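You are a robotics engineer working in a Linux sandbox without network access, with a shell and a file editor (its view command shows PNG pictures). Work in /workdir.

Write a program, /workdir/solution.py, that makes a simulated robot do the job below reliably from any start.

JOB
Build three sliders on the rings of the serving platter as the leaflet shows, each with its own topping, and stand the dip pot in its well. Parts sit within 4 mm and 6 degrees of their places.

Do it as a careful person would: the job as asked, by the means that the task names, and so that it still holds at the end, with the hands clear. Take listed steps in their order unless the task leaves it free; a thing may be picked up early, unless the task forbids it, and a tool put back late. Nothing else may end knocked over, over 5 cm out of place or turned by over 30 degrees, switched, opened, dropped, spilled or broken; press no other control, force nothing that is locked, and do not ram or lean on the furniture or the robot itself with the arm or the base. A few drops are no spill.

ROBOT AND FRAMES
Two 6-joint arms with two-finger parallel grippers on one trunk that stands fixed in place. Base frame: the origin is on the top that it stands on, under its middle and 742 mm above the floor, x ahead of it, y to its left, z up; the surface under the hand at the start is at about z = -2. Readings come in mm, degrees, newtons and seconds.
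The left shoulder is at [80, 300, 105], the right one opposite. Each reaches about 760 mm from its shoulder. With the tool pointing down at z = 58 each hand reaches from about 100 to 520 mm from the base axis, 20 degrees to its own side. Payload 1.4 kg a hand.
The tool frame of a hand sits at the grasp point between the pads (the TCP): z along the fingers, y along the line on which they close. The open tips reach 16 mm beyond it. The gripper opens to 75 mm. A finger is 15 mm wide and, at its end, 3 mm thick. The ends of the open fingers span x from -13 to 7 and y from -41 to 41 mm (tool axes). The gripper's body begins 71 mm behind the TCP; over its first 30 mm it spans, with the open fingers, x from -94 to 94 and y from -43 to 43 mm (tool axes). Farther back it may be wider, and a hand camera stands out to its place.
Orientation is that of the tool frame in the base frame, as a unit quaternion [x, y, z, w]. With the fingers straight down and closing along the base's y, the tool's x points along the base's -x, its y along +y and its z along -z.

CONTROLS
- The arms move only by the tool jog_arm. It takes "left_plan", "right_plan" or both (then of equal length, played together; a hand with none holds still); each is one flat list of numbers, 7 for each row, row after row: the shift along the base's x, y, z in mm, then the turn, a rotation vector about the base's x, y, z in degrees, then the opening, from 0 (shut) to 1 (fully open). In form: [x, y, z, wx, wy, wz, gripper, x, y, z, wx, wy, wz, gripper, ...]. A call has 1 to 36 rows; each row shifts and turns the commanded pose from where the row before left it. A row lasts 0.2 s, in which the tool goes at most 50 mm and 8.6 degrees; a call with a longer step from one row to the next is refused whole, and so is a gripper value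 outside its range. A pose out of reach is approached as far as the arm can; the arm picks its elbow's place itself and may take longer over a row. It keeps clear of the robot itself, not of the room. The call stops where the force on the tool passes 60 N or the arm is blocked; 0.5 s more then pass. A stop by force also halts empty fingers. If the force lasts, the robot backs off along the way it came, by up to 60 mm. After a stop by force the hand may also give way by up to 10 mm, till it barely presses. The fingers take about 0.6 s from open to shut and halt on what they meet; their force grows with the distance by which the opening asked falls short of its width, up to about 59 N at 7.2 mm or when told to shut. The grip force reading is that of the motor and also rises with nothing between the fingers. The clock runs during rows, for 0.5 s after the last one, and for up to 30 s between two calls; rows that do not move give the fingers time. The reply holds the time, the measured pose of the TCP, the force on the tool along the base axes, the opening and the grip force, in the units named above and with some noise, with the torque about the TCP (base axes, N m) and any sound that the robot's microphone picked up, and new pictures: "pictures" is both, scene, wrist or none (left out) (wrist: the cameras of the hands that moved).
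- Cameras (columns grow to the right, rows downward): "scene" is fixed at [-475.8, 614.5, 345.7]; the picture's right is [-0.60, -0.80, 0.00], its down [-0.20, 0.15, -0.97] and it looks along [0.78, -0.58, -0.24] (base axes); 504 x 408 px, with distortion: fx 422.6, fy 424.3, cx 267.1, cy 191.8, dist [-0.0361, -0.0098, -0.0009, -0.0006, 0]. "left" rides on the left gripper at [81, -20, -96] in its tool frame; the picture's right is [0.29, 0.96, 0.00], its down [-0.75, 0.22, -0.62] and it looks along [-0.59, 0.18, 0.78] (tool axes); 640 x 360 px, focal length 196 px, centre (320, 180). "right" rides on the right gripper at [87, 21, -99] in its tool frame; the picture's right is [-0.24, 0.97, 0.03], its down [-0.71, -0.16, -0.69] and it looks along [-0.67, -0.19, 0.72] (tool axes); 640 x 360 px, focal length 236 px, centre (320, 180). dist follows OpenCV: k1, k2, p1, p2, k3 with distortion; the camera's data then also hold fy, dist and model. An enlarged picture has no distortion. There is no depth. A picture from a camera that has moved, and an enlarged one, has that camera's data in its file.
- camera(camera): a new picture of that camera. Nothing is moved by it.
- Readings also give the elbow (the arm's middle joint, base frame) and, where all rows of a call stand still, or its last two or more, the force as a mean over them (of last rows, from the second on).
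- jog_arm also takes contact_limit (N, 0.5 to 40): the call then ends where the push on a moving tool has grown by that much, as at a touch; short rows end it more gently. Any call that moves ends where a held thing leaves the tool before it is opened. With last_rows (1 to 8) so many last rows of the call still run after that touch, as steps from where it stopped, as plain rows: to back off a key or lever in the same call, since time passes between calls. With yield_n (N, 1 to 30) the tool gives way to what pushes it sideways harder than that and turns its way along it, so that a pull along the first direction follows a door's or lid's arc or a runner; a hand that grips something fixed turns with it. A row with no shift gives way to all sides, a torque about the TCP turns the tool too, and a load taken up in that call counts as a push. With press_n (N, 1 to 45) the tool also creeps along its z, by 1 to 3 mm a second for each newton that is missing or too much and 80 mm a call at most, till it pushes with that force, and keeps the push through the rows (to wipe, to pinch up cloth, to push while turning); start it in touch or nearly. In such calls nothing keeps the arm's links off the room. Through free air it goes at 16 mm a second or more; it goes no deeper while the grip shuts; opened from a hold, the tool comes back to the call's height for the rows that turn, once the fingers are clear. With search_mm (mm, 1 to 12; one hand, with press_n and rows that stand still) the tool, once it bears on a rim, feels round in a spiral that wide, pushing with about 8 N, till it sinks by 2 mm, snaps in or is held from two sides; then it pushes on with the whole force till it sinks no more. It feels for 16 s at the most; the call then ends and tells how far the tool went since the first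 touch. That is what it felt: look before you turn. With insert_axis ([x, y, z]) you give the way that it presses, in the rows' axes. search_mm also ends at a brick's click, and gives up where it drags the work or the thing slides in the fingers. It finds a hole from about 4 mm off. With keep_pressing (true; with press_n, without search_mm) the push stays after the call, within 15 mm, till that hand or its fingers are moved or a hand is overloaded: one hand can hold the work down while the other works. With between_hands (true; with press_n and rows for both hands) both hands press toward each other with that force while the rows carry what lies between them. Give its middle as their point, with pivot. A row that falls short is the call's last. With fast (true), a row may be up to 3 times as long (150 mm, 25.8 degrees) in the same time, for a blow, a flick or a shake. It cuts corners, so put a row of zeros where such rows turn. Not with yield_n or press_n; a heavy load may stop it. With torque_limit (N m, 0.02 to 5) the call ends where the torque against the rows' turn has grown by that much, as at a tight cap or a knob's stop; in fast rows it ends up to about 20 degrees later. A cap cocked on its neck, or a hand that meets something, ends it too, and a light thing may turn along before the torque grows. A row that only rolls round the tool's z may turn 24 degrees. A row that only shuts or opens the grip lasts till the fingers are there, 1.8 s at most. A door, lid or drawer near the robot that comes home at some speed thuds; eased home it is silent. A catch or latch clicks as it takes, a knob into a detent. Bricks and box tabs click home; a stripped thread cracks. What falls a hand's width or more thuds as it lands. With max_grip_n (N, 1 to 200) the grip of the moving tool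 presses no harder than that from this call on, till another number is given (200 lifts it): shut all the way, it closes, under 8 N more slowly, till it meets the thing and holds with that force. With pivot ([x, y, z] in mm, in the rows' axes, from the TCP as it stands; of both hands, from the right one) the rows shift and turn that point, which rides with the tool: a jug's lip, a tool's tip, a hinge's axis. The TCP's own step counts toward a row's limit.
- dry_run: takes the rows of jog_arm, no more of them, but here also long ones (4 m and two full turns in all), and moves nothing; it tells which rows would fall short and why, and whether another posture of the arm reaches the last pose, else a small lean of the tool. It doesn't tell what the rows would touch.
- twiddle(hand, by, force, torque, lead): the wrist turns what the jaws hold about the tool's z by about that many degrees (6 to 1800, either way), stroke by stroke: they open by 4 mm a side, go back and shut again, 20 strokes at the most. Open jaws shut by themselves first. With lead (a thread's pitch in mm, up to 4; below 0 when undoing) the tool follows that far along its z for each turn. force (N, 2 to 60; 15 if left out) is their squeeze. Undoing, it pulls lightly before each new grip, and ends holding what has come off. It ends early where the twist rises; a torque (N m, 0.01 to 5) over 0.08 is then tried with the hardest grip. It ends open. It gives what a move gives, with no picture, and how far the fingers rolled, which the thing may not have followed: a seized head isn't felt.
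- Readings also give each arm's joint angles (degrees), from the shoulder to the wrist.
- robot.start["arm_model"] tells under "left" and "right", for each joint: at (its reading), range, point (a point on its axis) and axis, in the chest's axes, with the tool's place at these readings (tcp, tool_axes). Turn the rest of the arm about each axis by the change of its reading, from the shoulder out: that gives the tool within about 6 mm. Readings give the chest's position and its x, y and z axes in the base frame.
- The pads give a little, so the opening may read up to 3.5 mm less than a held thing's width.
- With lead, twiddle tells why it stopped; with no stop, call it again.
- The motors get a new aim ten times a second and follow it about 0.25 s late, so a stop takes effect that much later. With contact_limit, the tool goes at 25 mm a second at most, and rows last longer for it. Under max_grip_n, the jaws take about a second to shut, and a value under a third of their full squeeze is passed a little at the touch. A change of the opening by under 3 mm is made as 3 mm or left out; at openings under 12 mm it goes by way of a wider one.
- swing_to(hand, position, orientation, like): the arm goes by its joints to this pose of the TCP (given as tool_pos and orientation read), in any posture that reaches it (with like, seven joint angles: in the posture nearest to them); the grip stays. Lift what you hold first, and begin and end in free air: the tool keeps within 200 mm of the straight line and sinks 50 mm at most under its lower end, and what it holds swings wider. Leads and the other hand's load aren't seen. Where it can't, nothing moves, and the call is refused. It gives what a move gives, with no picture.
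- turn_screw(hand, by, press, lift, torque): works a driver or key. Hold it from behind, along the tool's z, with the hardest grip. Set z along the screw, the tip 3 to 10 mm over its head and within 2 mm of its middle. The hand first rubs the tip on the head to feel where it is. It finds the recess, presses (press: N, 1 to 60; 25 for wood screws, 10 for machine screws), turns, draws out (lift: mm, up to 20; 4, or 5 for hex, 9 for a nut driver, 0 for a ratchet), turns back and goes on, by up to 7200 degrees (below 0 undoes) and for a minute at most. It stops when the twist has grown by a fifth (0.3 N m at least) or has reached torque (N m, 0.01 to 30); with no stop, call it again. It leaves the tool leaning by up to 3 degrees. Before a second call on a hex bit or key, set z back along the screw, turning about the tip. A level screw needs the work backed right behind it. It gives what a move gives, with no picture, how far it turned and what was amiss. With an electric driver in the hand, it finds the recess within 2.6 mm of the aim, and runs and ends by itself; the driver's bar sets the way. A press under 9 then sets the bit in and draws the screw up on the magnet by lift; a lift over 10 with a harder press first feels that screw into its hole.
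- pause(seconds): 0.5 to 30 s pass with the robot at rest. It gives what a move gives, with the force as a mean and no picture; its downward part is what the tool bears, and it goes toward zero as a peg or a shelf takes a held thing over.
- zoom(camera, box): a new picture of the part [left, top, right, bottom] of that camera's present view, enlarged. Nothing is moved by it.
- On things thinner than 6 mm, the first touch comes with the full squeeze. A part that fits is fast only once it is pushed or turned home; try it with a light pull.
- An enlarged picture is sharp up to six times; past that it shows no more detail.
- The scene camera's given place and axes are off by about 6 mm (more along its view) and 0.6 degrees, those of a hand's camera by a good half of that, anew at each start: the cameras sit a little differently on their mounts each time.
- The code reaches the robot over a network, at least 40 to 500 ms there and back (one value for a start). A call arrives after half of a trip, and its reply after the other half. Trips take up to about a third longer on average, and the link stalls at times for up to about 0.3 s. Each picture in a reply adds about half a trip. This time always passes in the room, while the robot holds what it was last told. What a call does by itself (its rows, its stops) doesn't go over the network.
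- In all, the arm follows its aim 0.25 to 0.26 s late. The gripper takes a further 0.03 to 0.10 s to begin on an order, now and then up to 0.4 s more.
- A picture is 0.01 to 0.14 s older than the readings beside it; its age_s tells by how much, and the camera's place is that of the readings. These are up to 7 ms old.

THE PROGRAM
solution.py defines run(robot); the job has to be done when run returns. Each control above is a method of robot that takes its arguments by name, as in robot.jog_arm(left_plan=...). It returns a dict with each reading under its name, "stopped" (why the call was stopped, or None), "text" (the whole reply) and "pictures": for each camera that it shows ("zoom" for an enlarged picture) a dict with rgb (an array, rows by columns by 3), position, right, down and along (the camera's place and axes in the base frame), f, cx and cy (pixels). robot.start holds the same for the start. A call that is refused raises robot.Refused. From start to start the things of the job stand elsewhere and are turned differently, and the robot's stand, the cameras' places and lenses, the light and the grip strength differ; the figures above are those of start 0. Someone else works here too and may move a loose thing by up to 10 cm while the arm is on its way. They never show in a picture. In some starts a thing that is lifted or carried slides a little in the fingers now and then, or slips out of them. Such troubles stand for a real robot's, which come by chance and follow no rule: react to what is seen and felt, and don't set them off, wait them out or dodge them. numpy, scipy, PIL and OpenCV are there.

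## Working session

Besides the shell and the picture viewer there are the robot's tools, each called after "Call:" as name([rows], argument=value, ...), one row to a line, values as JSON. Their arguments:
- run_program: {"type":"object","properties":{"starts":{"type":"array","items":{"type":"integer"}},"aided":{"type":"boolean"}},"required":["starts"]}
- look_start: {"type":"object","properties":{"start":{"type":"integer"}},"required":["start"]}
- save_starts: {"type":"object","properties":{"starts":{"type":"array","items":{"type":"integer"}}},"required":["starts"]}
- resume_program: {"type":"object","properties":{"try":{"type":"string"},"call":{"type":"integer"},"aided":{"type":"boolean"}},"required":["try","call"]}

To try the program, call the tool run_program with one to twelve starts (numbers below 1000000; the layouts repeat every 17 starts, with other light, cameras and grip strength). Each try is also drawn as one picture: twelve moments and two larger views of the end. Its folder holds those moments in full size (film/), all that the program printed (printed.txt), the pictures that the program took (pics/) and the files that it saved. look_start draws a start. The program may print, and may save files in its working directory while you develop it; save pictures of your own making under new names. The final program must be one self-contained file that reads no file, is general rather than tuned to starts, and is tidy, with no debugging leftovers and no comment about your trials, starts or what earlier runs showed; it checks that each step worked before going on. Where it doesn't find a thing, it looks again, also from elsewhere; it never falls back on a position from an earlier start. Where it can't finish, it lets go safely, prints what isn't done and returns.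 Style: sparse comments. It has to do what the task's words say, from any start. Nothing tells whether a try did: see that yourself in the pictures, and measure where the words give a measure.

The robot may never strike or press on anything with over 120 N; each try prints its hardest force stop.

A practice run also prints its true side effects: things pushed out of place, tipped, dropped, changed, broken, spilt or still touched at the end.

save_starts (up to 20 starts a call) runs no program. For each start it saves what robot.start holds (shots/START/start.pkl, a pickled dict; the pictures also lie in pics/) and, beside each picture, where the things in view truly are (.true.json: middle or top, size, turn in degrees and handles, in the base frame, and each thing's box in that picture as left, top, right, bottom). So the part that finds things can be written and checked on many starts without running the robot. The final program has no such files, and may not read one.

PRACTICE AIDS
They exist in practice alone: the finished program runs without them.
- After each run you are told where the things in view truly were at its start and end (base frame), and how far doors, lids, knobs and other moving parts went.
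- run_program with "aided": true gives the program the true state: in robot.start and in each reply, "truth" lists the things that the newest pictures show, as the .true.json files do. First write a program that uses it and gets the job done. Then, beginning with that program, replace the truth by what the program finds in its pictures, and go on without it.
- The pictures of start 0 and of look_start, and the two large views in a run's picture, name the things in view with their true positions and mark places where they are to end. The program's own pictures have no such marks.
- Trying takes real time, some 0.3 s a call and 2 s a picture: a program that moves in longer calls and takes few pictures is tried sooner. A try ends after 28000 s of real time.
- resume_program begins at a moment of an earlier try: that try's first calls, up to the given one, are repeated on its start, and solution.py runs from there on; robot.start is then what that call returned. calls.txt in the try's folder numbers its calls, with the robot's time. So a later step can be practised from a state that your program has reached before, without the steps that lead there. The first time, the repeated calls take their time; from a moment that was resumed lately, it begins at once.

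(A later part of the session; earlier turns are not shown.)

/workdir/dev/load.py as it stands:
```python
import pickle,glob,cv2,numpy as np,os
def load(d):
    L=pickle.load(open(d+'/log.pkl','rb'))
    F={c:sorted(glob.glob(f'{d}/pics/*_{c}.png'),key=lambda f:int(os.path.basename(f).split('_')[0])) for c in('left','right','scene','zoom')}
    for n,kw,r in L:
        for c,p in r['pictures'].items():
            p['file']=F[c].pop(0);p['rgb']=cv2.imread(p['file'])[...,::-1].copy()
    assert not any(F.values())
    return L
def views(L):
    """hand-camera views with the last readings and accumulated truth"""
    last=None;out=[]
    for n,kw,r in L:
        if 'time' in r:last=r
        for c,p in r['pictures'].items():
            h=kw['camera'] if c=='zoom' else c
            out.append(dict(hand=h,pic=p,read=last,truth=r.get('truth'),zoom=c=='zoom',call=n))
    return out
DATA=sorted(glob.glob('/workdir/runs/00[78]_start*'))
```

```bash
cd /workdir && cat dev/src/d_scene.py
```

```text
class Thing:
    """A part, by the middle of its foot, or the platter. Its height is rest @ (table, tray floor, size)."""

    def __init__(self, kind, p, R, rest):
        self.kind, self.p, self.R, self.rest = kind, p, R, rest


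ON_TABLE, ON_TRAY = np.array([1., 0., 0.]), np.array([1., 1., 0.])


def on_platter(height=0.):
    return np.array([1., 0., BOARD_HEIGHT + height])


class Scene:
    """What the cameras have seen, and the estimate that explains it best."""

    # Table height, tray floor, common size; then for each kind its own size and the bias of its edges in pixels.
    USUAL = np.r_[-4, TRAY_FLOOR, 1, np.zeros(2 * len(KINDS))]
    SPREAD = np.r_[8, 0.3, 0.06, [0.01, 0.3] * len(KINDS)]

    def __init__(self, arms):
        self.arms, self.views, self.parts, self.platter, self.rims = arms, [], [], None, []
        self.common = self.USUAL.copy()

    @property
    def size(self):
        return self.common[2]

    def level(self, rest):
        return rest @ self.common[:3]

    def spot(self, point):
        return self.platter.p + self.size * self.platter.R @ point

    def local(self, p):
        return (p - self.platter.p) @ self.platter.R / self.size

    def top(self, part):
        return (part.p + self.size * CLOUD[part.kind] @ part.R.T)[:, 2].max()

    def covered(self, part):
        return any(apart(other.p, part.p) < 25 and other.p[2] > part.p[2] + 4 for other in self.parts)

    def add(self, arm, picture):
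        view = View(picture)
        R = view.R @ arm.eye_axes.T
        view.q = arm.joints(view.p - R @ arm.stated_eye, R)[0]
        view.arm, view.width, view.slack, view.seen = arm, arm.width, np.zeros(6), {}
        if arm.last_view:
            view.slack, view.seen, arm.last_view.seen = arm.last_view.slack, arm.last_view.seen, {}
        self.aim(view)
        self.mask(view)
        self.views.append(view)
        arm.last_view = view
        return view

    @staticmethod
    def aim(view):
        view.hand_p, view.hand_R, by_errors = view.arm.locate(view.q, view.slack)
        view.p, view.R = view.hand_p + view.hand_R @ view.arm.eye, view.hand_R @ view.arm.eye_axes
        return by_errors

    def mask(self, view):
        view.cover[:] = 0
        order = sorted(self.parts, key=lambda t: t.p[2] - apart(t.p, view.p))
        view.rank = {part: i + 1 for i, part in enumerate(order)}
        for part in order:
            view.hide(part.p + self.size * CLOUD[part.kind] @ part.R.T, view.rank[part])
        held = view.arm.held
        if held:
            view.hide(view.hand_p + (held.p + self.size * CLOUD[held.part.kind] @ held.R.T) @ view.hand_R.T, 200)
        for sections in (finger(view.width, -1), finger(view.width, 1)):
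            for pair in zip(sections, sections[1:]):
                view.hide(view.hand_p + np.vstack(pair) @ view.hand_R.T, 255)

    @staticmethod
    def sighting(view, found):
        """A fit in the camera's frame, with the errors that averaging over edge points does not remove."""
        d = (found.p - view.p) @ view.R
        information = twice(view.R.T) @ found.information @ twice(view.R)
        if found.kind == 'platter':
            noise, depth = np.diag([0.1] * 3 + [0.002] * 3) ** 2, 0.002
        else:
            noise = np.diag([0.25 + 0.3 * norm(d) / view.f] * 3 + [0.03] * 3) ** 2
            depth = 0.02 if found.resting else 0.008
            axis = found.R[:, 2] @ view.R
            noise[3:, 3:] += 100 * np.outer(axis, axis)
        noise[:3, :3] += depth ** 2 * np.outer(d, d)
        return SimpleNamespace(kind=found.kind, d=d / found.size, R=view.R.T @ found.R, shown=found.shown, f=view.f,
                               weight=solve(np.eye(6) + information @ noise, information),
                               trust=200 if found.kind == 'platter' and found.match > 0.85 else 20)

    def sighted(self, view, sighting):
        """The pose that one sighting gives, and how its place depends on the common values."""
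        factor = np.zeros(len(self.common))
        factor[2] = 1
        if sighting.kind in KINDS:
            i = 3 + 2 * KINDS.index(sighting.kind)
            factor[i:i + 2] = 1, sighting.d[2] / sighting.f / RADIUS[sighting.kind]
        ray = view.R @ sighting.d
        return view.p + ray * (factor @ self.common), view.R @ sighting.R, np.outer(ray, factor)

    def adjust(self, rounds=2):
        """Robust least squares over the common values, the arms' errors, the things and each view's slack."""
        views = [view for view in self.views if view.seen]
        things = list(dict.fromkeys(thing for view in views for thing in view.seen))
        ends = np.cumsum([0, len(self.common)] + [len(Arm.SPREAD)] * 2 + [6] * len(things))
        index = {key: slice(a, b) for key, a, b in zip([self, *self.arms, *things], ends, ends[1:])}
        n, stiff = ends[-1], np.repeat([0.5, 0.2 * DEG], 3) ** -2
        for _ in range(rounds):
            H, b, slacks = np.zeros((n, n)), np.zeros(n), []
            prior = np.r_[self.SPREAD, Arm.SPREAD, Arm.SPREAD] ** -2
            H[np.diag_indices(n)] = np.r_[prior, np.tile([1e-4] * 3 + [1.] * 3, len(things))]
            b[:len(prior)] = -prior * np.concatenate([self.common - self.USUAL] + [a.errors for a in self.arms])
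            for thing in things:
                if thing.rest is not None:
                    i = index[thing].start
                    columns = [0, 1, 2, i + 2, i + 3, i + 4]
                    J = np.hstack([np.outer([-1, 0, 0], thing.rest), np.eye(3)])
                    w = np.array([0.15, 0.001, 0.001]) ** -2
                    H[np.ix_(columns, columns)] += J.T * w @ J
                    b[columns] -= J.T * w @ [thing.p[2] - self.level(thing.rest), -thing.R[1, 2], thing.R[0, 2]]
            for view in views:
                by_errors = self.aim(view)
                columns = np.r_[(index[self], index[view.arm], *(index[thing] for thing in view.seen))]
                m, own = len(columns), np.eye(6 * len(view.seen))
                rows, weighted, misses = [], [], []
                for k, (thing, sighting) in enumerate(view.seen.items()):
                    p, R, by_common = self.sighted(view, sighting)
                    turn = rotvec(R @ thing.R.T) if thing.kind == 'platter' else skew(thing.R[:, 2]) @ R[:, 2]
                    miss, by_hand = np.concatenate([p - thing.p, turn]), lever(p - view.hand_p)
                    rows.append(np.hstack([np.vstack([by_common, 0 * by_common]), by_hand @ by_errors,
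                                           -own[6 * k:6 * k + 6], by_hand]))
                    weighted.append(sighting.weight @ rows[-1] / (1 + miss @ sighting.weight @ miss / sighting.trust))
                    misses.append(miss)
                A, c = np.vstack(rows).T @ np.vstack(weighted), -np.concatenate(misses) @ np.vstack(weighted)
                slack = solve(A[m:, m:] + np.diag(stiff), np.column_stack([A[m:, :m], c[m:] - stiff * view.slack]))
                H[np.ix_(columns, columns)] += A[:m, :m] - A[:m, m:] @ slack[:, :m]
                b[columns] += c[:m] - A[:m, m:] @ slack[:, m]
                slacks.append((columns, slack))
            x = solve(H, b)
            self.common += x[index[self]]
            for arm in self.arms:
                arm.errors += x[index[arm]]
            for thing in things:
                thing.p, thing.R = thing.p + x[index[thing]][:3], rot(x[index[thing]][3:]) @ thing.R
            for view, (columns, slack) in zip(views, slacks):
                view.slack = view.slack + slack[:, -1] - slack[:, :-1] @ x[columns]
        for view in self.views:
            self.aim(view)

    def detect(self, view, kinds, z, tilt=3., expected=()):
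        """Things of these kinds that stand at about height z: the best fit and the likeness to each kind."""
        centre = view.p + view.R[:, 2] * 150
        spots = list(circles(view, z + 14, centre, 300, np.arange(21, 39, 1.5), 0.42)[:20])
        if 'dip pot' in kinds:
            spots += list(circles(view, z + 35, centre, 300, np.arange(20, 30, 1.5), 0.42)[:20])
        detections = []
        for spot in spots:
            fits, scores = {}, {}
            for kind in kinds if spot[2] < z + 20 else ['dip pot']:
                foot = z + (BOARD_HEIGHT - TRAY_FLOOR) * (kind == 'ring')
                height = foot + {'ring': 0, 'dip pot': 34, 'bottom bun': 14, 'top bun': 12}.get(kind, 8)
                p = view.p + (spot - view.p) * (view.p[2] - height) / (view.p[2] - spot[2])
                guess = SimpleNamespace(kind=kind, p=np.r_[p[:2], foot], R=np.eye(3), size=self.size, match=1)
                if likeness(view, guess) > 0.01:
                    found = fit(view, kind, guess.p, guess.R, self.size, 12., tilt)
                    if found and found.shown > 0.55 and abs(found.p[2] - foot) < 0.15 * norm(p - view.p):
                        fits[kind], scores[kind] = found, likeness(view, found)
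            if scores and max(scores.values()) > 0.25:
                best = max(scores, key=lambda kind: scores[kind] * (1.3 if kind in expected else 1))
                detections.append((fits[best], scores))
        detections.sort(key=lambda d: -max(d[1].values()) * d[0].match)
        return [d for i, d in enumerate(detections) if all(apart(d[0].p, e[0].p) > 35 for e in detections[:i])]

    def take_stock(self):
        """Builds the map from all views so far. Gives the names of what is still missing."""
        self.parts, self.platter, entries = [], None, []
        for view in self.views:
            self.mask(view)
            if not hasattr(view, 'detections'):
                view.detections = [(self.sighting(view, found), scores)
                                   for found, scores in self.detect(view, KINDS + ['ring'], self.level(ON_TRAY))]
            entries += [(view, *detection) for detection in view.detections]
        entries.sort(key=lambda e: norm(e[1].d) / max(e[2].values()))
        for gate in (0, 18, 25, 30, 30):
            votes = {}
            for view in self.views:
                view.seen = {}
            for view, sighting, scores in entries:
                rest = on_platter() if sighting.kind == 'ring' else ON_TRAY
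                ray = view.R @ sighting.d
                p = view.p + ray * ((self.level(rest) - view.p[2]) / ray[2] if gate else self.size)
                thing = min(votes, key=lambda t: apart(t.p, p), default=None)
                if thing is None or apart(thing.p, p) >= gate:
                    thing = Thing(sighting.kind, p, np.eye(3), rest)
                    votes[thing] = dict.fromkeys(KINDS + ['ring'], 0.)
                if thing.kind == sighting.kind:
                    view.seen[thing] = sighting
                for kind, score in scores.items():
                    votes[thing][kind] += score ** 2 * min(1, (260 / norm(sighting.d)) ** 2)
            self.adjust(5)
        self.votes = votes  #D
        rings = [t for t in votes if max(votes[t], key=votes[t].get) == 'ring']
        self.platter = self.find_platter([ring.p for ring in rings], self.views)
        others = [t for t in votes if t not in rings and (self.platter is None or self.outside(t.p) > 0)]
        others.sort(key=lambda t: -max(votes[t].values()))
        others = [t for i, t in enumerate(others) if all(apart(t.p, stronger.p) > 45 for stronger in others[:i])]
        table = np.array([[votes[t][kind] for kind in KIT] for t in others]).reshape(-1, len(KIT))
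        missing = list(KIT)
        for i, j in zip(*linear_sum_assignment(table, maximize=True)):
            if table[i, j] > max(0.6, 0.4 * table[i].max()):
                self.parts.append(Thing(KIT[j], others[i].p, np.eye(3), ON_TRAY))
                missing.remove(KIT[j])
        for _ in range(2):
            for view in self.views:
                self.mask(view)
                view.seen = {}
                self.track(view, self.landmarks())
            self.adjust(4)
        return missing + ['platter'] * (self.platter is None)

    def find_platter(self, rings, views):
        guesses = []
        for (a, b), (i, j) in product(combinations(rings, 2), product(range(3), repeat=2)):
            if i != j and abs(apart(a, b) / apart(RINGS[i], RINGS[j]) / self.size - 1) < 0.1:
                d = (b - a) * np.sign(j - i)
                R = rot(np.arctan2(d[1], d[0]) * UP)
                p = (a + b - self.size * R @ (RINGS[i] + RINGS[j])) / 2
                if all(apart(p, guess.p) > 20 for guess in guesses):
                    guesses.append(Thing('platter', np.r_[p[:2], self.level(on_platter())], R, on_platter()))
        evidence = {}
        for guess in guesses:
            fits = [fit(view, 'platter', guess.p, guess.R, self.size, 8.) for view in views]
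            if any(found and found.match > 0.65 and found.shown > 0.4 for found in fits):
                evidence[guess] = sum(found.evidence for found in fits if found)
        print('platter evidence', np.round(sorted(evidence.values())))  #D
        return max(evidence, key=evidence.get, default=None)

    def find_trays(self):
        """Fits a rim round the parts on either side of the platter."""
        for side in (-1, 1):
            anchors = {part: part.p for part in self.parts if side * (part.p[1] - self.platter.p[1]) > 0}
            if not anchors:
                continue
            P = np.array(list(anchors.values()))
            middle, t = np.r_[P.mean(0)[:2], self.common[0] + TRAY_RIM - 1], np.arange(-260, 261, 2.)
            X = middle + np.stack(np.broadcast_arrays(t[None], t[:, None], 0), -1)
            edges, total = 0, 1e-3
            for view in self.views:
                u = view.project(X)
                weight = view.sees(u, 0) * ((X - view.p) @ view.R[:, 2] > 50) * (250 / norm(X - view.p, axis=2)) ** 4
                edges, total = edges + directions(view.sample(u), 0.03) @ [1, 1j] * weight, total + weight
            best = 0, None
            for angle in np.arange(180) * DEG:
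                R, aligned = rot(angle * UP), np.real(edges / total * np.exp(-2j * angle))
                turned = cv2.warpAffine(aligned, cv2.getRotationMatrix2D((130, 130), angle / DEG, 1), aligned.shape)
                low, high = ((P - middle) @ R).min(0) - 20, ((P - middle) @ R).max(0) + 20
                lines = [gaussian_filter1d(image[(t > low[k]) & (t < high[k])].mean(0), 1.5)
                         for k, image in ((1, turned), (0, -turned.T))]
                for half in np.outer(np.arange(0.88, 1.1, 0.01), TRAY):
                    scores = np.array([np.interp([t - h, t + h], t, line).sum(0) * (t - h < a) * (t + h > b)
                                       for line, h, a, b in zip(lines, half, low, high)])
                    if scores.max(1).sum() > best[0]:
                        best = scores.max(1).sum(), (middle + R[:, :2] @ t[scores.argmax(1)], R, half)
            print('tray', round(best[0], 2), best[1][0], best[1][2] * 2, rotvec(best[1][1])[2] / DEG)  #D
            if best[0] > 1.5:
                self.rims.append((anchors, *best[1]))

    def trays(self):
        """Middle, axes and half size of each tray. They follow their parts as the map is refined."""
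        for anchors, middle, R, half in self.rims:
            yield middle + np.median([part.p - p for part, p in anchors.items()], 0), R, half

    def track(self, view, things):
        """Fits things of the map in a view. Gives those that should be in plain sight and are not."""
        absent = []
        for thing in things:
            distance, rank = norm(thing.p - view.p), view.rank.get(thing, 0)
            view.seen.pop(thing, None)
            if distance > 400:
                continue
            stacked = thing.kind not in ('platter', 'dip pot') and thing.rest is not None and thing.rest[2] > 0
            if stacked or thing.rest is ON_TRAY or thing is self.platter:
                found = fit(view, thing.kind, thing.p, thing.R, self.size, 8., 0.3 if stacked else 1.5, rank, stacked)
            else:
                found = fit_leaning(view, thing.kind, thing.p, thing.R, self.size, rank)
            if found and (found.shown > 0.45 or thing is self.platter):
                if confirmed(view, found, rank):
                    view.seen[thing] = self.sighting(view, found)
                elif distance < 280 and (found.match < 0.4 if thing is self.platter else found.shown > 0.6):
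                    absent.append(thing)
        return absent

    def landmarks(self):
        """What is followed from view to view. Layers of a stack look too much alike from the side."""
        parts = [part for part in self.parts if part.rest is ON_TRAY and not self.covered(part)]
        return parts + [self.platter] * bool(self.platter)

    def forget(self, thing):
        """The thing has moved: its earlier sightings go on serving the arms' calibration only."""
        former = copy(thing)
        for view in self.views:
            if thing in view.seen:
                view.seen[former] = view.seen.pop(thing)
        return former

    def missing(self):
        kinds = list(KIT)
        for part in self.parts + [arm.held.part for arm in self.arms if arm.held]:
            kinds.remove(part.kind)
        return kinds

    def update(self, view, things):
        """Takes a new view in, following things that have shifted. Gives those that are gone."""
        absent = self.track(view, things)
        self.adjust()
        for thing in [thing for thing in things if thing in view.seen and view.seen[thing].shown > 0.6]:
            p = self.sighted(view, view.seen[thing])[0]
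            distance = norm(p - view.p)
            if norm(np.cross(p - thing.p, p - view.p)) > (1 + distance / 100) * distance:
                print('   shifted', thing.kind, p - thing.p, round(distance))  #D
                sighting = view.seen.pop(thing)
                if distance < 260:
                    self.forget(thing)
                    view.seen[thing], thing.p = sighting, p
                self.adjust()
        view.arm.slack = view.slack
        return absent

    def drift(self, view, bun):
        """How far a stack has slid, from the near side of its bottom bun. None if that is not seen."""
        for reach in (4., 8.):
            found = fit(view, 'stack', bun.p, bun.R, self.size, reach, 0.3, resting=True)
            if found and found.match > 0.55 and abs(found.p[2] - bun.p[2]) < 7:
                ray = found.p + HEIGHT[bun.kind] / 2 * UP - view.p
                return found.p - bun.p - ray * (found.p - bun.p)[2] / ray[2]
        return None

    def outside(self, X):
        """How far points are outside the platter's footprint."""
        return self.size * (abs(self.local(X)) - BOARD)[..., :2].max(-1)

    def find_rest(self, view, part):
        """Takes a stray part to lie flat on what is under it, unless the view fits clearly better with a lean."""
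        on_tray = any((abs((part.p - middle) @ R) - half)[:2].max() < 0 for middle, R, half in self.trays())
        rest = on_platter() if self.outside(part.p) < 0 else ON_TRAY if on_tray else ON_TABLE
        if under := [HEIGHT[other.kind] for other in self.parts if other is not part and apart(other.p, part.p) < 22]:
            rest = rest + sum(under) * UP
        p, rank = np.r_[part.p[:2], self.level(rest)], view.rank[part]
        flat = fit(view, part.kind, p, np.eye(3), self.size, 14., 0.3, rank, True)
        free = fit_leaning(view, part.kind, part.p, part.R, self.size, rank)
        print('   rest', rest, flat and (round(flat.match, 2), flat.p - p), free and (round(free.match, 2), free.p - p, free.R[:2, 2] / DEG))  #D
        if flat and free and flat.match > max(0.8, free.match - 0.08) and abs(flat.p[2] - p[2]) < 3.5:
            self.forget(part)
            part.p, part.R, part.rest = flat.p, np.eye(3), rest

    def explained(self, view, found, scores):
        """Whether a fit is only a known part mistaken for another, or lies where it would be hidden."""
        middle = found.p + HEIGHT[found.kind] / 2 * found.R[:, 2]
        for part in self.parts:
            top = self.top(part)
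            heights = np.array([(part.p[2] + top) / 2, top, middle[2]])
            misses = apart(view.p + np.outer(heights - view.p[2], middle - view.p) / (middle[2] - view.p[2]), part.p)
            mistaken = misses[0] < 14 and scores.get(part.kind, 0) >= scores[found.kind]
            if mistaken or (middle[2] < top + 2 and any(misses < [22, 22, 35])):
                return True
        floor = on_platter() if self.outside(found.p) < -15 else ON_TABLE
        return found.p[2] < self.level(floor) - 11

    def discover(self, view, kinds):
        """A part of one of these kinds that is not on the map, at whatever height it lies."""
        best, part = 0.6, None
        highest = max([self.top(p) for p in self.parts if p.kind != 'dip pot'] + [self.level(on_platter())])
        for z in np.arange(self.level(ON_TRAY), highest + 10, 16):
            for found, scores in self.detect(view, KINDS, z, 10., kinds):
                score = scores[found.kind] * (0.5 + found.match / 2) * (found.kind in kinds)
                if score > best and found.p[2] < highest + 15 and not self.explained(view, found, scores):
                    best, part = score, Thing(found.kind, found.p, found.R, None)
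        return part
```

```bash
cd /workdir && cat dev/src/f_job.py
```

```text
SURVEY = [(25, 290, 140), (15, 160, 145), (-45, 160, 145), (-25, 290, 140)]
SEARCH = [(0, 220, 140), (-50, 280, 140), (-70, 220, 140), (-40, 340, 135), (-15, 340, 135), (40, 220, 140),
          (-20, 160, 145), (20, 340, 135), (-65, 350, 135), (-90, 200, 140)]
PARKED, READY = (35, 180, 145), (0, 250, 140)
MEETING = np.array([290., 0., 220.])
SQUEEZE = {'dip pot': 9., 'bottom bun': 1.5, 'tomato': 1.5, 'top bun': 1.5}


class Job:
    def __init__(self, robot):
        self.robot = robot
        self.arms = [Arm(name, robot.start) for name in ('left', 'right')]
        self.scene = Scene(self.arms)
        self.planner = Planner(self.scene)
        self.active, self.served, self.doubted = self.arms[0], {}, {}

    # Moving

    def jog(self, steps, rest=1, **options):
        plans = {arm.name + '_plan': [float(v) for row in rows + [[0] * 6] * rest for v in (*row, arm.opening / 75)]
                 for arm, rows in steps.items()}
        reply = readings = self.robot.jog_arm(**plans, **options)
        if reply['stopped']:
            # Fingers that have lost their part need this long to show it.
            readings = self.robot.pause(seconds=1.5)
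        for arm in self.arms:
            arm.read(readings)
            arm.last_view = None
        if reply['stopped'] or any('reach' in k or 'sound' in k for k in reply): print('   !!', reply['stopped'], [(k, v) for k, v in reply.items() if 'reach' in k or 'sound' in k])  #D
        return reply

    def move(self, goals, stride=42., **options):
        """Moves hands to true poses, by at most stride mm a row."""
        ends = {arm: arm.reading_within_reach(*pose) for arm, pose in goals.items()}
        for n in range(1, 35):
            steps = {}
            for arm, end in ends.items():
                poses = sweep(arm, arm.p, arm.R, *end, n)
                steps[arm] = [np.r_[q - p, rotvec(S @ R.T) / DEG] for (p, R), (q, S) in zip(poses, poses[1:])]
            if all(norm(row[:3]) <= stride and norm(row[3:]) <= 8.4 for rows in steps.values() for row in rows):
                return self.jog(steps, **options)
        self.move({arm: sweep(arm, *arm.pose(), *pose, 2)[1] for arm, pose in goals.items()}, stride)
        return self.move(goals, stride, **options)

    def settle(self, arm, point, target, across, above):
        """Steps a point of the hand down to just above a target. Single rows are the arm's most exact moves."""
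        last, aim = np.zeros(2), arm.p[2]
        for attempt in range(14):
            p, R = arm.pose()
            miss = target - p - R @ point
            gap, off = -miss[2], norm(miss[:2])
            print('      settle', -miss)  #D
            if gap < above and off < across * (1 if gap > 0 else 1.6) + 0.1 * max(attempt - 3, 0):
                return True
            if arm.p[2] > aim + 7 or (arm.held and not self.holding(arm)):
                break
            height = max(gap / 2 - 1, 0.6 * above) + 0.7 * min(off, 2)
            shift = np.r_[miss[:2], min(height - gap, 0)] if gap > 0 else 2.5 * UP
            overshot = gap > 0 and miss[:2] @ last < -0.4 * last @ last
            shift = shift / max(2 if overshot else 1, norm(shift) / 8)
            self.jog({arm: [arm.nudge(shift)]}, rest=0)
            last, aim = miss[:2] * (off > 1), aim + shift[2]
        return False

    def travel(self, arm, p, R):
        """Up, over and down to a pose. False if the held part is lost on the way."""
        start_p, start_R = arm.pose()
        height = self.planner.travel_height(arm, p, R)
        legs = [(np.r_[p[:2], max(height, p[2])], R)]
        if start_p[2] < height - 3:
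            legs.insert(0, (np.r_[start_p[:2], height + 2], start_R))
        if p[2] < height - 3:
            legs.append((p, R))
        for pose in legs:
            for _ in range(3):
                stopped = self.move({arm: pose}, 28. if arm.held else 42.)['stopped']
                print('      travel', pose[0], arm.pose()[0] - pose[0], arm.width)  #D
                if arm.held and not self.holding(arm):
                    return False
                if norm(arm.pose()[0] - pose[0]) < 8:
                    break
                if stopped and 'left the tool' not in stopped:
                    raise Unfinished(f'the {arm.name} arm is blocked')
        return True

    def park(self, arm):
        p, R = arm.station(*PARKED)
        if norm(arm.pose()[0] - p) > 30:
            self.travel(arm, p, R)

    def make_room(self, arm):
        self.park(self.arms[arm is self.arms[0]])
        self.active = arm

    # Looking

    def close_up(self, arm, point):
        """An enlarged picture round a point of the tool frame."""
        view = View(self.robot.start['pictures'][arm.name])
        view.p, view.R = arm.eye, arm.eye_axes
        half = np.array([16, 9]) * round(view.f / 26)
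        middle = np.clip(view.project(point), half, view.cover.shape[::-1] - half).astype(int)
        return self.robot.zoom(camera=arm.name, box=np.r_[middle - half, middle + half].tolist())['pictures']['zoom']

    def look(self, arm):
        """Takes a picture and brings the map up to date with it."""
        scene = self.scene
        view = scene.add(arm, self.robot.camera(camera=arm.name)['pictures'][arm.name])
        view.absent = scene.update(view, scene.landmarks())
        print('   look', len(scene.views), [t.kind[:3] for t in view.seen], 'absent', [t.kind for t in view.absent], view.slack[:3], round(scene.size, 4))  #D
        for part in view.absent:
            if part in scene.parts and (found := scene.discover(view, [part.kind])):
                print('   moved', part.kind, part.p, found.p)  #D
                scene.parts[scene.parts.index(part)] = found
        for old in scene.views[:-1]:
            old.image = old.cover = None
        return view

    def inspect(self, arm, part):
        """Measures a part in a close view. False if it has moved; one that is not there goes off the map."""
        scene, before, (p, R) = self.scene, part.p, arm.pose()
        if part not in scene.parts:
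            return False
        view = scene.add(arm, self.close_up(arm, (part.p + HEIGHT[part.kind] / 2 * UP - p) @ R))
        if part.rest is None and part.kind != 'dip pot':
            scene.find_rest(view, part)
        scene.update(view, [part])
        print('   inspect', len(scene.views), part.kind, part in view.seen, part.p - before, view.slack[:3])  #D
        if part not in view.seen:
            scene.parts.remove(part)
        elif part.kind == 'dip pot' and scene.sighted(view, view.seen[part])[1][2, 2] < np.cos(4.5 * DEG):
            part.rest = None
            scene.adjust()
        return part in view.seen and apart(part.p, before) < 10

    def calibrate_cameras(self):
        views = {arm: [] for arm in self.arms}
        for station in reversed(SURVEY):
            self.move({arm: arm.station(*station) for arm in self.arms}, rest=2)
            for arm in self.arms:
                view = View(self.close_up(arm, TIPS))
                view.p, view.R = arm.stated_eye, arm.eye_axes
                views[arm].append(view)
        for arm in self.arms:
            shift, score = fingertips(views[arm], arm.width)
            print('   tips', arm.name, shift, round(score, 2))  #D
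            if score < 0.25:
                raise Unfinished(f'the {arm.name} camera does not show the fingertips')
            arm.eye = arm.stated_eye + shift

    def survey(self):
        scene = self.scene
        self.calibrate_cameras()
        for arm in self.arms:
            scene.add(arm, self.robot.start['pictures'][arm.name])
            arm.opening = 0.
        for station in SURVEY:
            reply = self.move({arm: arm.station(*station) for arm in self.arms}, rest=2, pictures='wrist')
            for arm in self.arms:
                scene.add(arm, reply['pictures'][arm.name])
        stations = list(SEARCH)
        while True:
            self.move({arm: arm.station(*PARKED) for arm in self.arms})
            missing = scene.take_stock()
            print('stock', missing, scene.common[:3], scene.size)  #D
            if not missing:
                return scene.find_trays()
            if not stations:
                raise Unfinished('not found: ' + ', '.join(missing))
            for arm in self.arms:
                for station in stations[:3]:
                    reply = self.move({arm: arm.station(*station)}, rest=2, pictures='wrist')
                    scene.add(arm, reply['pictures'][arm.name])
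                self.move({arm: arm.station(*PARKED)})
            del stations[:3]

    def viewpoints(self, arms):
        """Takes pictures from above where the first hand is, then from ever farther away."""
        p, R = arms[0].pose()
        stops = [(arm, arm.station(*station)) for arm in arms for station in SURVEY + SEARCH]
        stops.sort(key=lambda stop: apart(stop[1][0], p) + 100 * (stop[0] is not arms[0]))
        for arm, pose in [(arms[0], (np.r_[p[:2], 135], R))] + stops:
            self.make_room(arm)
            self.travel(arm, *pose)
            yield self.look(arm)

    def search_parts(self):
        scene = self.scene
        for view in self.viewpoints(self.arms if self.active is self.arms[0] else self.arms[::-1]):
            while scene.missing() and (found := scene.discover(view, scene.missing())):
                print('   found', found.kind, found.p, found.R[:, 2])  #D
                scene.parts.append(found)
                self.doubt(self.tops_near(found.p, 85))
            if not scene.missing():
                return
        raise Unfinished('not found again: ' + ', '.join(scene.missing()))

    def search_platter(self, arm):
        scene = self.scene
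        for view in self.viewpoints([arm]):
            if scene.platter not in view.seen and not self.served:
                rings = [found.p for found, _ in scene.detect(view, ['ring'], scene.level(ON_TRAY))]
                scene.platter = scene.find_platter(rings, [view]) or scene.platter
                scene.update(view, [scene.platter])
            print('   platter search', scene.platter.p, scene.platter in view.seen)  #D
            if scene.platter in view.seen:
                return
        raise Unfinished('the platter is not found again')

    # Handling

    @staticmethod
    def hold(arm):
        """How far the tips are below the held part's top, and how far they have closed past its width."""
        held, kind = arm.held, arm.held.part.kind
        return (held.p - TIPS) @ held.R[:, 2] + HEIGHT[kind] * held.size, 2 * RADIUS[kind] * held.size - arm.width

    def holding(self, arm):
        depth, pinch = self.hold(arm)
        return depth > 0 and -5 < pinch < 20

    def grasp(self, arm, part):
        arm.opening, across = 0., 2 * RADIUS[part.kind] * self.scene.size
        for _ in range(2):
            self.jog({arm: []}, rest=4, max_grip_n=SQUEEZE.get(OVERTURNED.get(part.kind, part.kind), 3.))
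        print('   width', part.kind, round(arm.width - across, 1))  #D
        (p, R), squash = arm.pose(), np.diag([1, min(1, (arm.width + 1) / across), 1])
        foot, bias = (part.p - p) @ R * [1, 0, 1], np.array([0.55, 0.45 * arm.side, 0])
        arm.held = SimpleNamespace(part=part, size=self.scene.size, p=foot - bias, R=squash @ R.T @ part.R, bias=bias,
                                   taken_with=R)

    def release(self, arm):
        """Opens the fingers and lifts them clear of the part."""
        kind, (depth, pinch) = arm.held.part.kind, self.hold(arm)
        if pinch > depth + 4:
            # The tips may rest on top of the part and would drag it as they open.
            print('   !! lift first', depth, pinch)  #D
            self.jog({arm: [arm.nudge(5 * UP)]})
        arm.opening, arm.held = self.planner.opening(kind), None
        for _ in range(4):
            if arm.width < arm.opening - 3:
                self.jog({arm: []}, rest=3)
        self.rise(arm, HEIGHT[kind] + 16)

    def rise(self, arm, by):
        p, R = arm.pose()
        for _ in range(3):
            if arm.pose()[0][2] < p[2] + by - 6:
                self.move({arm: (p + by * UP, R)}, 12.)

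    def see_held(self, arm):
        """Fits the held part in a close view: its seeming shift in the hand, and its axes."""
        held = arm.held
        view = self.scene.add(arm, self.close_up(arm, held.p + HEIGHT[held.part.kind] / 2 * held.R[:, 2]))
        self.scene.update(view, [])  #D
        p, R = view.hand_p + view.hand_R @ (held.p + held.bias), view.hand_R @ held.R
        best, result = 0, (np.zeros(3), held.R)
        for reach, tilt, doubt in (3., 0.2, 0), (12., 0.2, 0.05), (12., 10., 0.18):
            found = fit(view, held.part.kind, p, R, held.size, reach, tilt)
            if confirmed(view, found) and found.match - doubt > best:
                best, result = found.match - doubt, ((found.p - p) @ view.hand_R, view.hand_R.T @ found.R)
        if not best: print('   held part not seen', arm.width)  #D
        return result

    def follow_held(self, arm, lifted=True):
        """Notes where the part has been pushed or has slid to in the fingers. False if it has left them."""
        held, down = arm.held, -arm.pose()[1][2] * [1, 0, 1]
        if self.holding(arm):
            shift, R = self.see_held(arm)
            # The distance from the camera is too uncertain to count in full.
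            ray, aside = held.p - HEIGHT[held.part.kind] / 2 * down - arm.eye, np.cross([0, 1, 0], down)
            sunk = solve(np.column_stack([down, ray, [0, 1, 0]]), shift)[0]
            step = aside * (shift @ (0.78 * aside + 0.31 * down))
            print('   held', held.p, 'raw', shift, 'along', round(sunk if lifted else step @ aside, 1), rotvec(R @ inv(held.R)) / DEG, arm.width)  #D
            if lifted and (sunk > 2 or norm(R[:, 2] - held.R[:, 2]) > 5 * DEG):
                step, held.R = sunk * down, R
                print('   slid')  #D
            held.p, held.bias = held.p + step, held.bias + shift - step
        return self.holding(arm)

    def grip_pose(self, plan, above):
        part = plan.part
        axes = lean(part.R[:, 2]) if part.R[2, 2] < np.cos(5 * DEG) else np.eye(3)
        p, R = self.planner.grip_pose(part.kind, part.p, axes, plan.yaw, plan.tilt)
        return p + above * axes[:, 2], R

    def hover(self, plan):
        """Brings the open fingers over the part. False if it has moved away."""
        arm, part = plan.arm, plan.part
        over = HEIGHT[part.kind] * self.scene.size - TIP_HEIGHT.get(part.kind, 2.5)
        self.make_room(arm)
        arm.opening = self.planner.opening(part.kind)
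        self.travel(arm, *self.grip_pose(plan, max(over + 16, 36)))
        self.look(arm)
        return self.inspect(arm, part)

    def pick(self, plan):
        """Takes up the part that the hand hovers over. False if it is not held afterwards."""
        scene, arm, part = self.scene, plan.arm, plan.part
        over = HEIGHT[part.kind] * scene.size - TIP_HEIGHT.get(part.kind, 2.5)
        self.move({arm: self.grip_pose(plan, over + 6)}, 15.)
        if not self.inspect(arm, part):
            return False
        p, R = self.grip_pose(plan, over + 1)
        self.settle(arm, TIPS, p + R @ TIPS, 2.2, 9.)
        self.move({arm: self.grip_pose(plan, 4.)}, 15.)
        if not self.inspect(arm, part):
            return False
        p, R = self.grip_pose(plan, -1.2)
        if not self.settle(arm, TIPS, p + R @ TIPS, 1.6, 2.2):
            return False
        self.grasp(arm, part)
        scene.parts.remove(part)
        foot = arm.held.p
        if self.follow_held(arm, lifted=False):
            # A part that the closing fingers push aside drags what it lies on.
            if norm(arm.held.p - foot) > 1.8:
                self.doubt(self.tops_near(part.p, 25))
            self.rise(arm, 20)
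        if not self.follow_held(arm):
            self.release(arm)
        return arm.held is not None

    def hand_over(self, plan):
        """Passes an overturned part to the other hand, which takes it by its top."""
        scene, giver, taker, held = self.scene, plan.arm, plan.then.arm, plan.arm.held
        kind, level = OVERTURNED[plan.part.kind], rot([-giver.side * 90 * DEG, 0, 0])
        facing = level @ DOWN @ rot(taker.side * 90 * DEG * UP)
        taker.opening = 75.
        for arm in (giver, taker):
            self.travel(arm, *arm.station(*READY))
        R = level @ attitude(0, plan.tilt)
        self.move({giver: (MEETING - R @ held.p, R)}, 28.)
        p, R = giver.pose()
        print('   giver', p + R @ held.p, R @ held.R[:, 2], giver.width)  #D
        part = Thing(kind, p + R @ (held.p + HEIGHT[kind] * scene.size * held.R[:, 2]), R @ held.R @ DOWN, None)
        for gap in HEIGHT[kind] + 30, HEIGHT[kind] + 8, 6, 0, 0:
            axes = facing @ lean(part.R[:, 2] @ facing)
            goal = self.planner.grip_pose(kind, part.p + gap * axes[:, 2], axes, 0, 0)
            self.move({taker: goal}, 15.)
            p, R = taker.pose()
            view = scene.add(taker, self.close_up(taker, (part.p + HEIGHT[kind] / 2 * axes[:, 2] - p) @ R))
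            scene.parts.append(part); scene.update(view, []); scene.parts.pop()  #D
            found = fit(view, kind, part.p, part.R, scene.size, 18., 6.)
            print('   offered', len(scene.views), (p - goal[0]) @ R, found and (round(found.match, 2), round(found.shown, 2), (found.p - part.p) @ R, (found.p - p) @ R, found.R[:, 2] @ R / DEG))  #D
            if found and found.match > 0.55:
                part.p, part.R = found.p, found.R
        part.R = lean(part.R[:, 2])
        self.grasp(taker, part)
        self.follow_held(taker)  #D
        giver.opening, giver.held = 75., None
        self.jog({giver: [], taker: []}, rest=5)
        self.follow_held(taker)  #D
        p, R = giver.pose()
        self.move({giver: (p + 55 * level[:, 2], R)}, 15.)
        self.follow_held(taker)
        for arm in (giver, taker):
            self.move({arm: arm.station(*READY)}, 28.)
        self.make_room(taker)
        plan.then.part = part
        return self.follow_held(taker)

    def put_back(self, arm):
        held, R = arm.held, arm.held.taken_with
        if self.travel(arm, held.part.p - R @ held.p + 20 * UP, R):
            self.settle(arm, held.p, held.part.p, 2., 2.8)
        self.release(arm)

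    def put(self, plan, point):
        """Sets the held part down at a point of the platter's frame. Gives the part if it is seen there."""
        scene, arm, held = self.scene, plan.arm, plan.arm.held
        spot, brim = scene.spot(point), max(-point[2], 0) * scene.size
        yaw = self.planner.approach(arm, plan.part, spot, np.eye(3), plan.tilt, spot[2] + 14)[1]
        if yaw is None:
            return self.put_back(arm)

        def goal(above):
            R = attitude(yaw, plan.tilt)
            R = lean(np.cross(*(R @ held.R).T[:2])).T @ R
            return scene.spot(point) + (brim + above) * UP - R @ held.p, R

        if not self.travel(arm, *goal(headroom(arm) + 5)):
            return self.release(arm)
        platter = scene.platter
        if platter in self.look(arm).absent:
            self.search_platter(arm)
            if scene.platter is not platter:
                return self.put(plan, point)
            self.travel(arm, *goal(headroom(arm) + 5))
        if self.follow_held(arm):
            # The farther the arm is stretched, the more it overshoots on its way down.
            self.move({arm: goal(max(8, apart(spot, arm.base) / 42))}, 15.)
            self.look(arm)
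        if self.follow_held(arm):
            if brim:
                self.settle(arm, held.p, scene.spot(point) + brim * UP, 0.7, 3.)
            self.settle(arm, held.p, scene.spot(point), 1., 2.8)
        self.release(arm)
        part = Thing(plan.part.kind, scene.spot(point), np.eye(3), on_platter(point[2]))
        stack = [layer for layer in self.served if apart(layer.p, part.p) < 25]
        scene.parts.append(part)
        self.look(arm)
        seen = self.inspect(arm, part)
        if stack:
            self.check_stack(arm, stack, apart(part.p, scene.spot(point)) if seen else np.inf)
        return part if seen else None

    def check_stack(self, arm, stack, miss):
        """A part that touches down while the hand still moves drags the layers under it along."""
        p, R = arm.pose()
        view = self.scene.add(arm, self.close_up(arm, (stack[0].p - p) @ R))
        drift = self.scene.drift(view, stack[0])
        print('   drift', drift, round(miss, 1))  #D
        if drift is not None and norm(drift) > 1.8:
            for layer in stack:
                self.scene.forget(layer)
                layer.p = layer.p + drift
            if not all(self.sits(layer, self.served[layer], 2.8) for layer in stack):
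                return self.doubt(stack)
        if miss > 4.5:
            self.doubt(stack[-1:])

    # The job

    def below(self, step):
        return [part for part, served in self.served.items() if served == step - 3 > 0]

    def tops_near(self, p, distance):
        return [part for part in self.served if apart(part.p, p) < distance and not self.scene.covered(part)]

    def doubt(self, parts):
        """These served parts may have been knocked, so their steps are taken up again."""
        for part in parts:
            self.doubted[self.served.pop(part)] = self.scene.forget(part)
            print('   !! doubt', part.kind, part.p)  #D

    def middles(self, step):
        """What a step's part is to be centred on, in the platter's frame: its ring and the layer below."""
        point = STEPS[step][1]
        return [point] + [np.r_[self.scene.local(part.p)[:2], point[2]] for part in self.below(step)]

    def sits(self, part, step, tolerance):
        spots = [self.scene.spot(point) for point in self.middles(step)]
        level = abs(part.p[2] - spots[0][2]) < 4 and part.R[2, 2] > np.cos(3.5 * DEG)
        return part.kind == KIT[step] and level and all(apart(part.p, spot) < tolerance for spot in spots)

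    def choose(self, kind, point, avoid):
        """Plans the next carry. What is in the way is set aside first, and strays are used before fresh parts."""
        scene, spot = self.scene, self.scene.spot(point)
        loose = sorted((part for part in scene.parts if part not in self.served), key=lambda part: norm(part.p - spot))
        near = [part for part in loose if apart(part.p, spot) < 62 * scene.size]
        suited = [part for part in near if part.kind == kind][:1] or [part for part in loose if part.kind == kind]
        if others := [part for part in near if part not in suited]:
            plan = self.planner.aside(max(others, key=scene.top), avoid)
        else:
            plans = {part: self.planner.route(part, spot, avoid) for part in suited}
            plan = plans[min(plans, key=lambda part: plans[part].cost - 50 * (part.rest is not ON_TRAY))]
        if plan.cost == np.inf:
            raise Unfinished(f'there is no way to carry the {kind} to its place')
        print('PLAN', kind, point, plan.arm.name, plan.part.p, 'tilt', plan.tilt, 'turn', round(plan.yaw - plan.arm.bearing(plan.part.p)), 'cost', round(plan.cost, 1), plan.stop)  #D
        return plan

    def serve(self, step):
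        """Brings a part to its place on the platter, again and again until it is seen there."""
        scene, kind, point = self.scene, KIT[step], np.mean(self.middles(step), 0)
        undone, avoid, tolerance = self.undone(), [], 3.4 if kind == 'dip pot' else 2.6
        for _ in range(12):
            if scene.missing():
                self.search_parts()
            if self.undone() != undone:
                return
            plan = self.choose(kind, point, avoid)
            if not self.hover(plan):
                continue
            part = plan.part
            # A layer that has been shifted may have taken the one below along.
            if plan.stop is None and apart(self.doubted.pop(step, part).p, part.p) > 1.8 and self.below(step):
                return self.doubt(self.below(step))
            if not self.sits(part, step, tolerance - 0.25):
                if not self.pick(plan):
                    avoid += [(plan.arm, plan.yaw)] * (part in scene.parts)
                    continue
                part = self.put(plan, point if plan.stop is None else plan.stop)
            print('   placed', kind, part and ((part.p - scene.spot(STEPS[step][1])) @ scene.platter.R, scene.sighted(scene.views[-1], scene.views[-1].seen[part])[1][:2, 2] / DEG))  #D
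            if part and self.sits(part, step, tolerance) and self.undone() == undone:
                self.served[part] = step
                return
            if part and plan.stop is None:
                tolerance = min(tolerance + 0.25, 3.4)
        raise Unfinished(f'the {kind} does not come to lie in its place')

    def undone(self):
        return [step for step in range(len(STEPS)) if step not in self.served.values()]

    def build(self):
        scene = self.scene

        def urgency(step):
            """Layer by layer, and in a layer the farthest ring first, so that little is carried over fresh stacks."""
            layer = (step + 2) // 3
            kinds = KIT[3 * layer - 2:3 * layer + 1]
            sources = [part.p for part in scene.parts if part.kind in kinds and part not in self.served]
            return layer, step not in self.doubted, -sum(apart(scene.spot(STEPS[step][1]), p) for p in sources)

        self.survey()
        for _ in range(3 * len(STEPS)):
            if not self.undone():
                return
            self.serve(min(self.undone(), key=urgency))
        raise Unfinished('the parts do not stay in their places')

    def withdraw(self):
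        for arm in self.arms:
            if arm.held:
                self.put_back(arm)
            self.park(arm)


def run(robot):
    job = Job(robot)
    try:
        job.build()
        print('The platter is complete.')
    except (Unfinished, robot.Refused) as reason:
        print(f'Stopped: {reason}. Not in place:', ', '.join(KIT[step] for step in job.undone()))
    try:
        job.withdraw()
    except (Unfinished, robot.Refused) as reason:
        print(f'The hands are not clear: {reason}.')
```

```bash
cd /workdir && cat dev/inject.py && cat dev/logger.py && cat dev/env.py && cat dev/t65.py && cat dev/probe_pass.py | head -80 && ls runs | tail -12
```

```text
# ---- development: overturn parts on purpose (INJECT) ----
for _k in KINDS: LOOKS.setdefault('overturned ' + _k, LOOKS[_k])
def _flip(self, part, stop=None):
    scene, kind = self.scene, part.kind
    giver = self.arms[int(part.p[1] < scene.platter.p[1])]; taker = self.arms[giver is self.arms[0]]
    for tilt in TILTS:
        cost, yaw = self.planner.approach(giver, part, part.p, np.eye(3), tilt, 60)
        if cost < 15: break
    c, _, t2, stop = min((self.planner.approach(taker, part, scene.spot(s), np.eye(3), t, 60)[0] + t / 10, i, t, s) for i, s in enumerate(STOPS) if self.planner.free(s) for t in TILTS[:1])
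    plan = SimpleNamespace(part=part, arm=giver, tilt=tilt, yaw=yaw, stop=None, then=SimpleNamespace(arm=taker, tilt=0))
    print('PLAN flip', kind, tilt, c, stop)
    if not (self.hover(plan) and self.pick(plan)): return
    OVERTURNED[kind] = 'overturned ' + kind
    try: ok = self.hand_over(plan)
    finally: del OVERTURNED[kind]
    print('   handed', ok)
    if ok: self.put(plan.then, stop)
    elif taker.held: self.release(taker)
def _build(self):
    self.survey()
    for kind in ['top bun', 'bottom bun', 'tomato', 'onion']:
        _flip(self, [p for p in self.scene.parts if p.kind == kind][0])
    for arm in self.arms:
        self.make_room(arm)
        for st in ((-45, 160, 145), (-50, 280, 140)):
            self.travel(arm, *arm.station(*st)); self.look(arm)
Job.build = _build


# ---- development logger ----
import pickle as _pk, traceback as _tb
_LOG = []
np.set_printoptions(precision=1, suppress=True, linewidth=200)
_run = run
class _Spy:
    def __init__(s, r):
        s._r = r; s.start = r.start; s.Refused = r.Refused; s._keep('start', {}, r.start)
    def _keep(s, n, kw, r):
        d = dict(r); d['pictures'] = {c: {a: b for a, b in p.items() if a != 'rgb'} for c, p in r.get('pictures', {}).items()}
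        _LOG.append((n, kw, d))
    def __getattr__(s, n):
        f = getattr(s._r, n)
        def g(**kw):
            try: r = f(**kw)
            except s.Refused as e:
                _LOG.append((n, kw, {'refused': str(e), 'pictures': {}})); raise
            s._keep(n, kw, r); return r
        return g
_SNAP = []
_update = Scene.update
def _upd(self, view, things):
    pre = (view.p, view.R, [(t.kind, t.p, t.R) for t in self.parts])
    r = _update(self, view, things); h = view.arm.held
    _SNAP.append(dict(n=len(self.views), call=len(_LOG) - 1, arm=view.arm.name, p=view.p, R=view.R, hand_p=view.hand_p, hand_R=view.hand_R, width=view.width, common=self.common.copy(), pre=pre,
        parts=[(t.kind, t.p, t.R, t.rest, t in view.seen) for t in self.parts], platter=(self.platter.p, self.platter.R), held=h and (h.part.kind, h.p, h.R, h.size)))
    return r
Scene.update = _upd
def run(robot):
    import contextlib
    with open('out.txt', 'w') as f, contextlib.redirect_stdout(f):
        try: _run(_Spy(robot))
        except Exception: print(_tb.format_exc())
    _pk.dump(_SNAP, open('snap.pkl', 'wb'))
    _pk.dump(_LOG, open('log.pkl', 'wb'))
    print([l for l in open('out.txt').read().split('\n') if l[:1] not in (' ', '')][-1][:120])
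import sys,glob,time;sys.path.insert(0,'/workdir/dev')
from load import *; from mont import mont
for f in sorted(glob.glob('/workdir/dev/src/*.py')):exec(compile(open(f).read(),f,'exec'))
np.set_printoptions(precision=2,suppress=True,linewidth=200)
def dots(im,U,col,k=1,r=12):
    for u in U: cv2.circle(im,tuple(map(int,np.clip(((u+.5)*k-.5)*16,-1e6,1e6))),r,col,-1,cv2.LINE_AA,4)
def show(v,k=1,g=.7): return cv2.resize(np.uint8(255*(v.image[...,::-1]/255)**g),None,fx=k,fy=k,interpolation=cv2.INTER_CUBIC)
def drawfit(im,f,k=1):dots(im,f.points[f.on_edge],(0,255,0),k);dots(im,f.points[~f.on_edge],(0,0,255),k)
def label(im,u,t):cv2.putText(im,t,(int(u[0])-20,int(u[1])),0,.4,(255,255,0),1,cv2.LINE_AA)
def snaps(d,f=None):
    L=pickle.load(open(d+'/log.pkl','rb'));SN=pickle.load(open(f or d+'/snap.pkl','rb'))
    F={c:sorted(glob.glob(f'{d}/pics/*_{c}.png'),key=lambda f:int(os.path.basename(f).split('_')[0])) for c in('left','right','scene','zoom')}
    for n,kw,r in L:
        for c,p in r['pictures'].items():p['file']=F[c].pop(0) if F[c] else None
    for sn in SN:
        (c,p),=L[sn['call']][2]['pictures'].items();sn['pic']=p;sn['zoom']=c=='zoom';sn['file']=p['file'];sn['truth']=L[sn['call']][2].get('truth')
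    return {sn['n']:sn for sn in SN}
def restore(sn):
    v=View({**sn['pic'],'rgb':cv2.imread(sn['file'])[...,::-1]});S=Scene([]);S.common=sn['common']
    for k in('p','R','hand_p','hand_R','width'):setattr(v,k,sn[k])
    h=sn['held'];v.arm=SimpleNamespace(held=h and SimpleNamespace(part=Thing(h[0],None,None,None),p=h[1],R=h[2],size=h[3]))
    S.parts=[Thing(*t[:4]) for t in sn['parts']];S.platter=Thing('platter',*sn['platter'],on_platter());S.mask(v);return S,v
def overlay(sn,k=1):
    S,v=restore(sn);im=show(v,k);h=v.arm.held
    for kind,p,R,s,rank in [(t.kind,t.p,t.R,S.size,v.rank.get(t,0)) for t in S.parts+[S.platter] if t is S.platter or not S.covered(t)]+([(h.part.kind,v.hand_p+v.hand_R@h.p,v.hand_R@h.R,h.size,200)] if h else []):
        f=fit(v,kind,p,R,s,8.,1.5,rank)
        if f and norm(p-v.p)<400:
            drawfit(im,f,k);label(im,f.points.mean(0)*k,f'{kind[:3]} m{f.match:.2f} s{f.shown:.2f} L{likeness(v,f,rank):.2f}')
    label(im,(25,12),str(sn['n']));return im
def light(d):
    L=pickle.load(open(d+'/log.pkl','rb'))
    for p in L[0][2]['pictures'].values():p['rgb']=np.zeros((2,2,3))
    return L
from env import *
for k in KINDS:LOOKS.setdefault('overturned '+k,LOOKS[k])
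ims=[];lab=[]
for d,N in eval(sys.argv[1]):
    SN=snaps('runs/'+d)
    for n in N:
        n=n if n>0 else sorted(SN)[n]
        ims.append(overlay(SN[n]));lab.append('')
cv2.imwrite('dev/m1.png',mont(ims,4,.62,lab))
import numpy as np
def run(robot):
    D = 57.4; out = open('out.txt', 'w')
    def jog(l=None, r=None, **kw):
        plans = {k: [v for w in ws for v in [0] * 6 + [w / 75]] for k, ws in (('left_plan', l), ('right_plan', r)) if ws}
        x = robot.jog_arm(**plans, **kw)
        print('(%.1f %.1fN|%.1f %.1fN%s)' % (x['left_grip_width'], x['left_gripper_force'], x['right_grip_width'], x['right_gripper_force'], '!' * bool(x['stopped'])), end=' ', file=out)
    def see():
        T = robot.camera(camera='left')['truth']
        print([(t['centre'], t['tilt']) for t in T if 'centre' in t and 'bun' in t['name'] and t['centre'][2] > 150], file=out, flush=True)
    see()
    for loose, slow in ((3, 0), (3, 1), (2, 0), (2, 1), (4, 0), (4, 1)):
        print('PASS', loose, slow, end=' ', file=out)
        jog(r=[D - loose - 3.5] * 2 + [D - loose] * 2)
        jog(l=[0] * 2, max_grip_n=1.5)
        jog(r=[D - loose + 3] * 3 * slow + [70] * 3)
        see()
        print('   back', end=' ', file=out)
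        jog(l=[D - loose - 3.5] * 2 + [D - loose] * 2)
        jog(r=[0] * 2, max_grip_n=1.5)
        jog(l=[D - loose + 3] * 3 * slow + [70] * 3)
        see()
038_start417
038_start418
038_start419
038_start420
038_start421
038_start422
038_start423
038_start424
039_start357
039_start363
040_start363
041_start363
```

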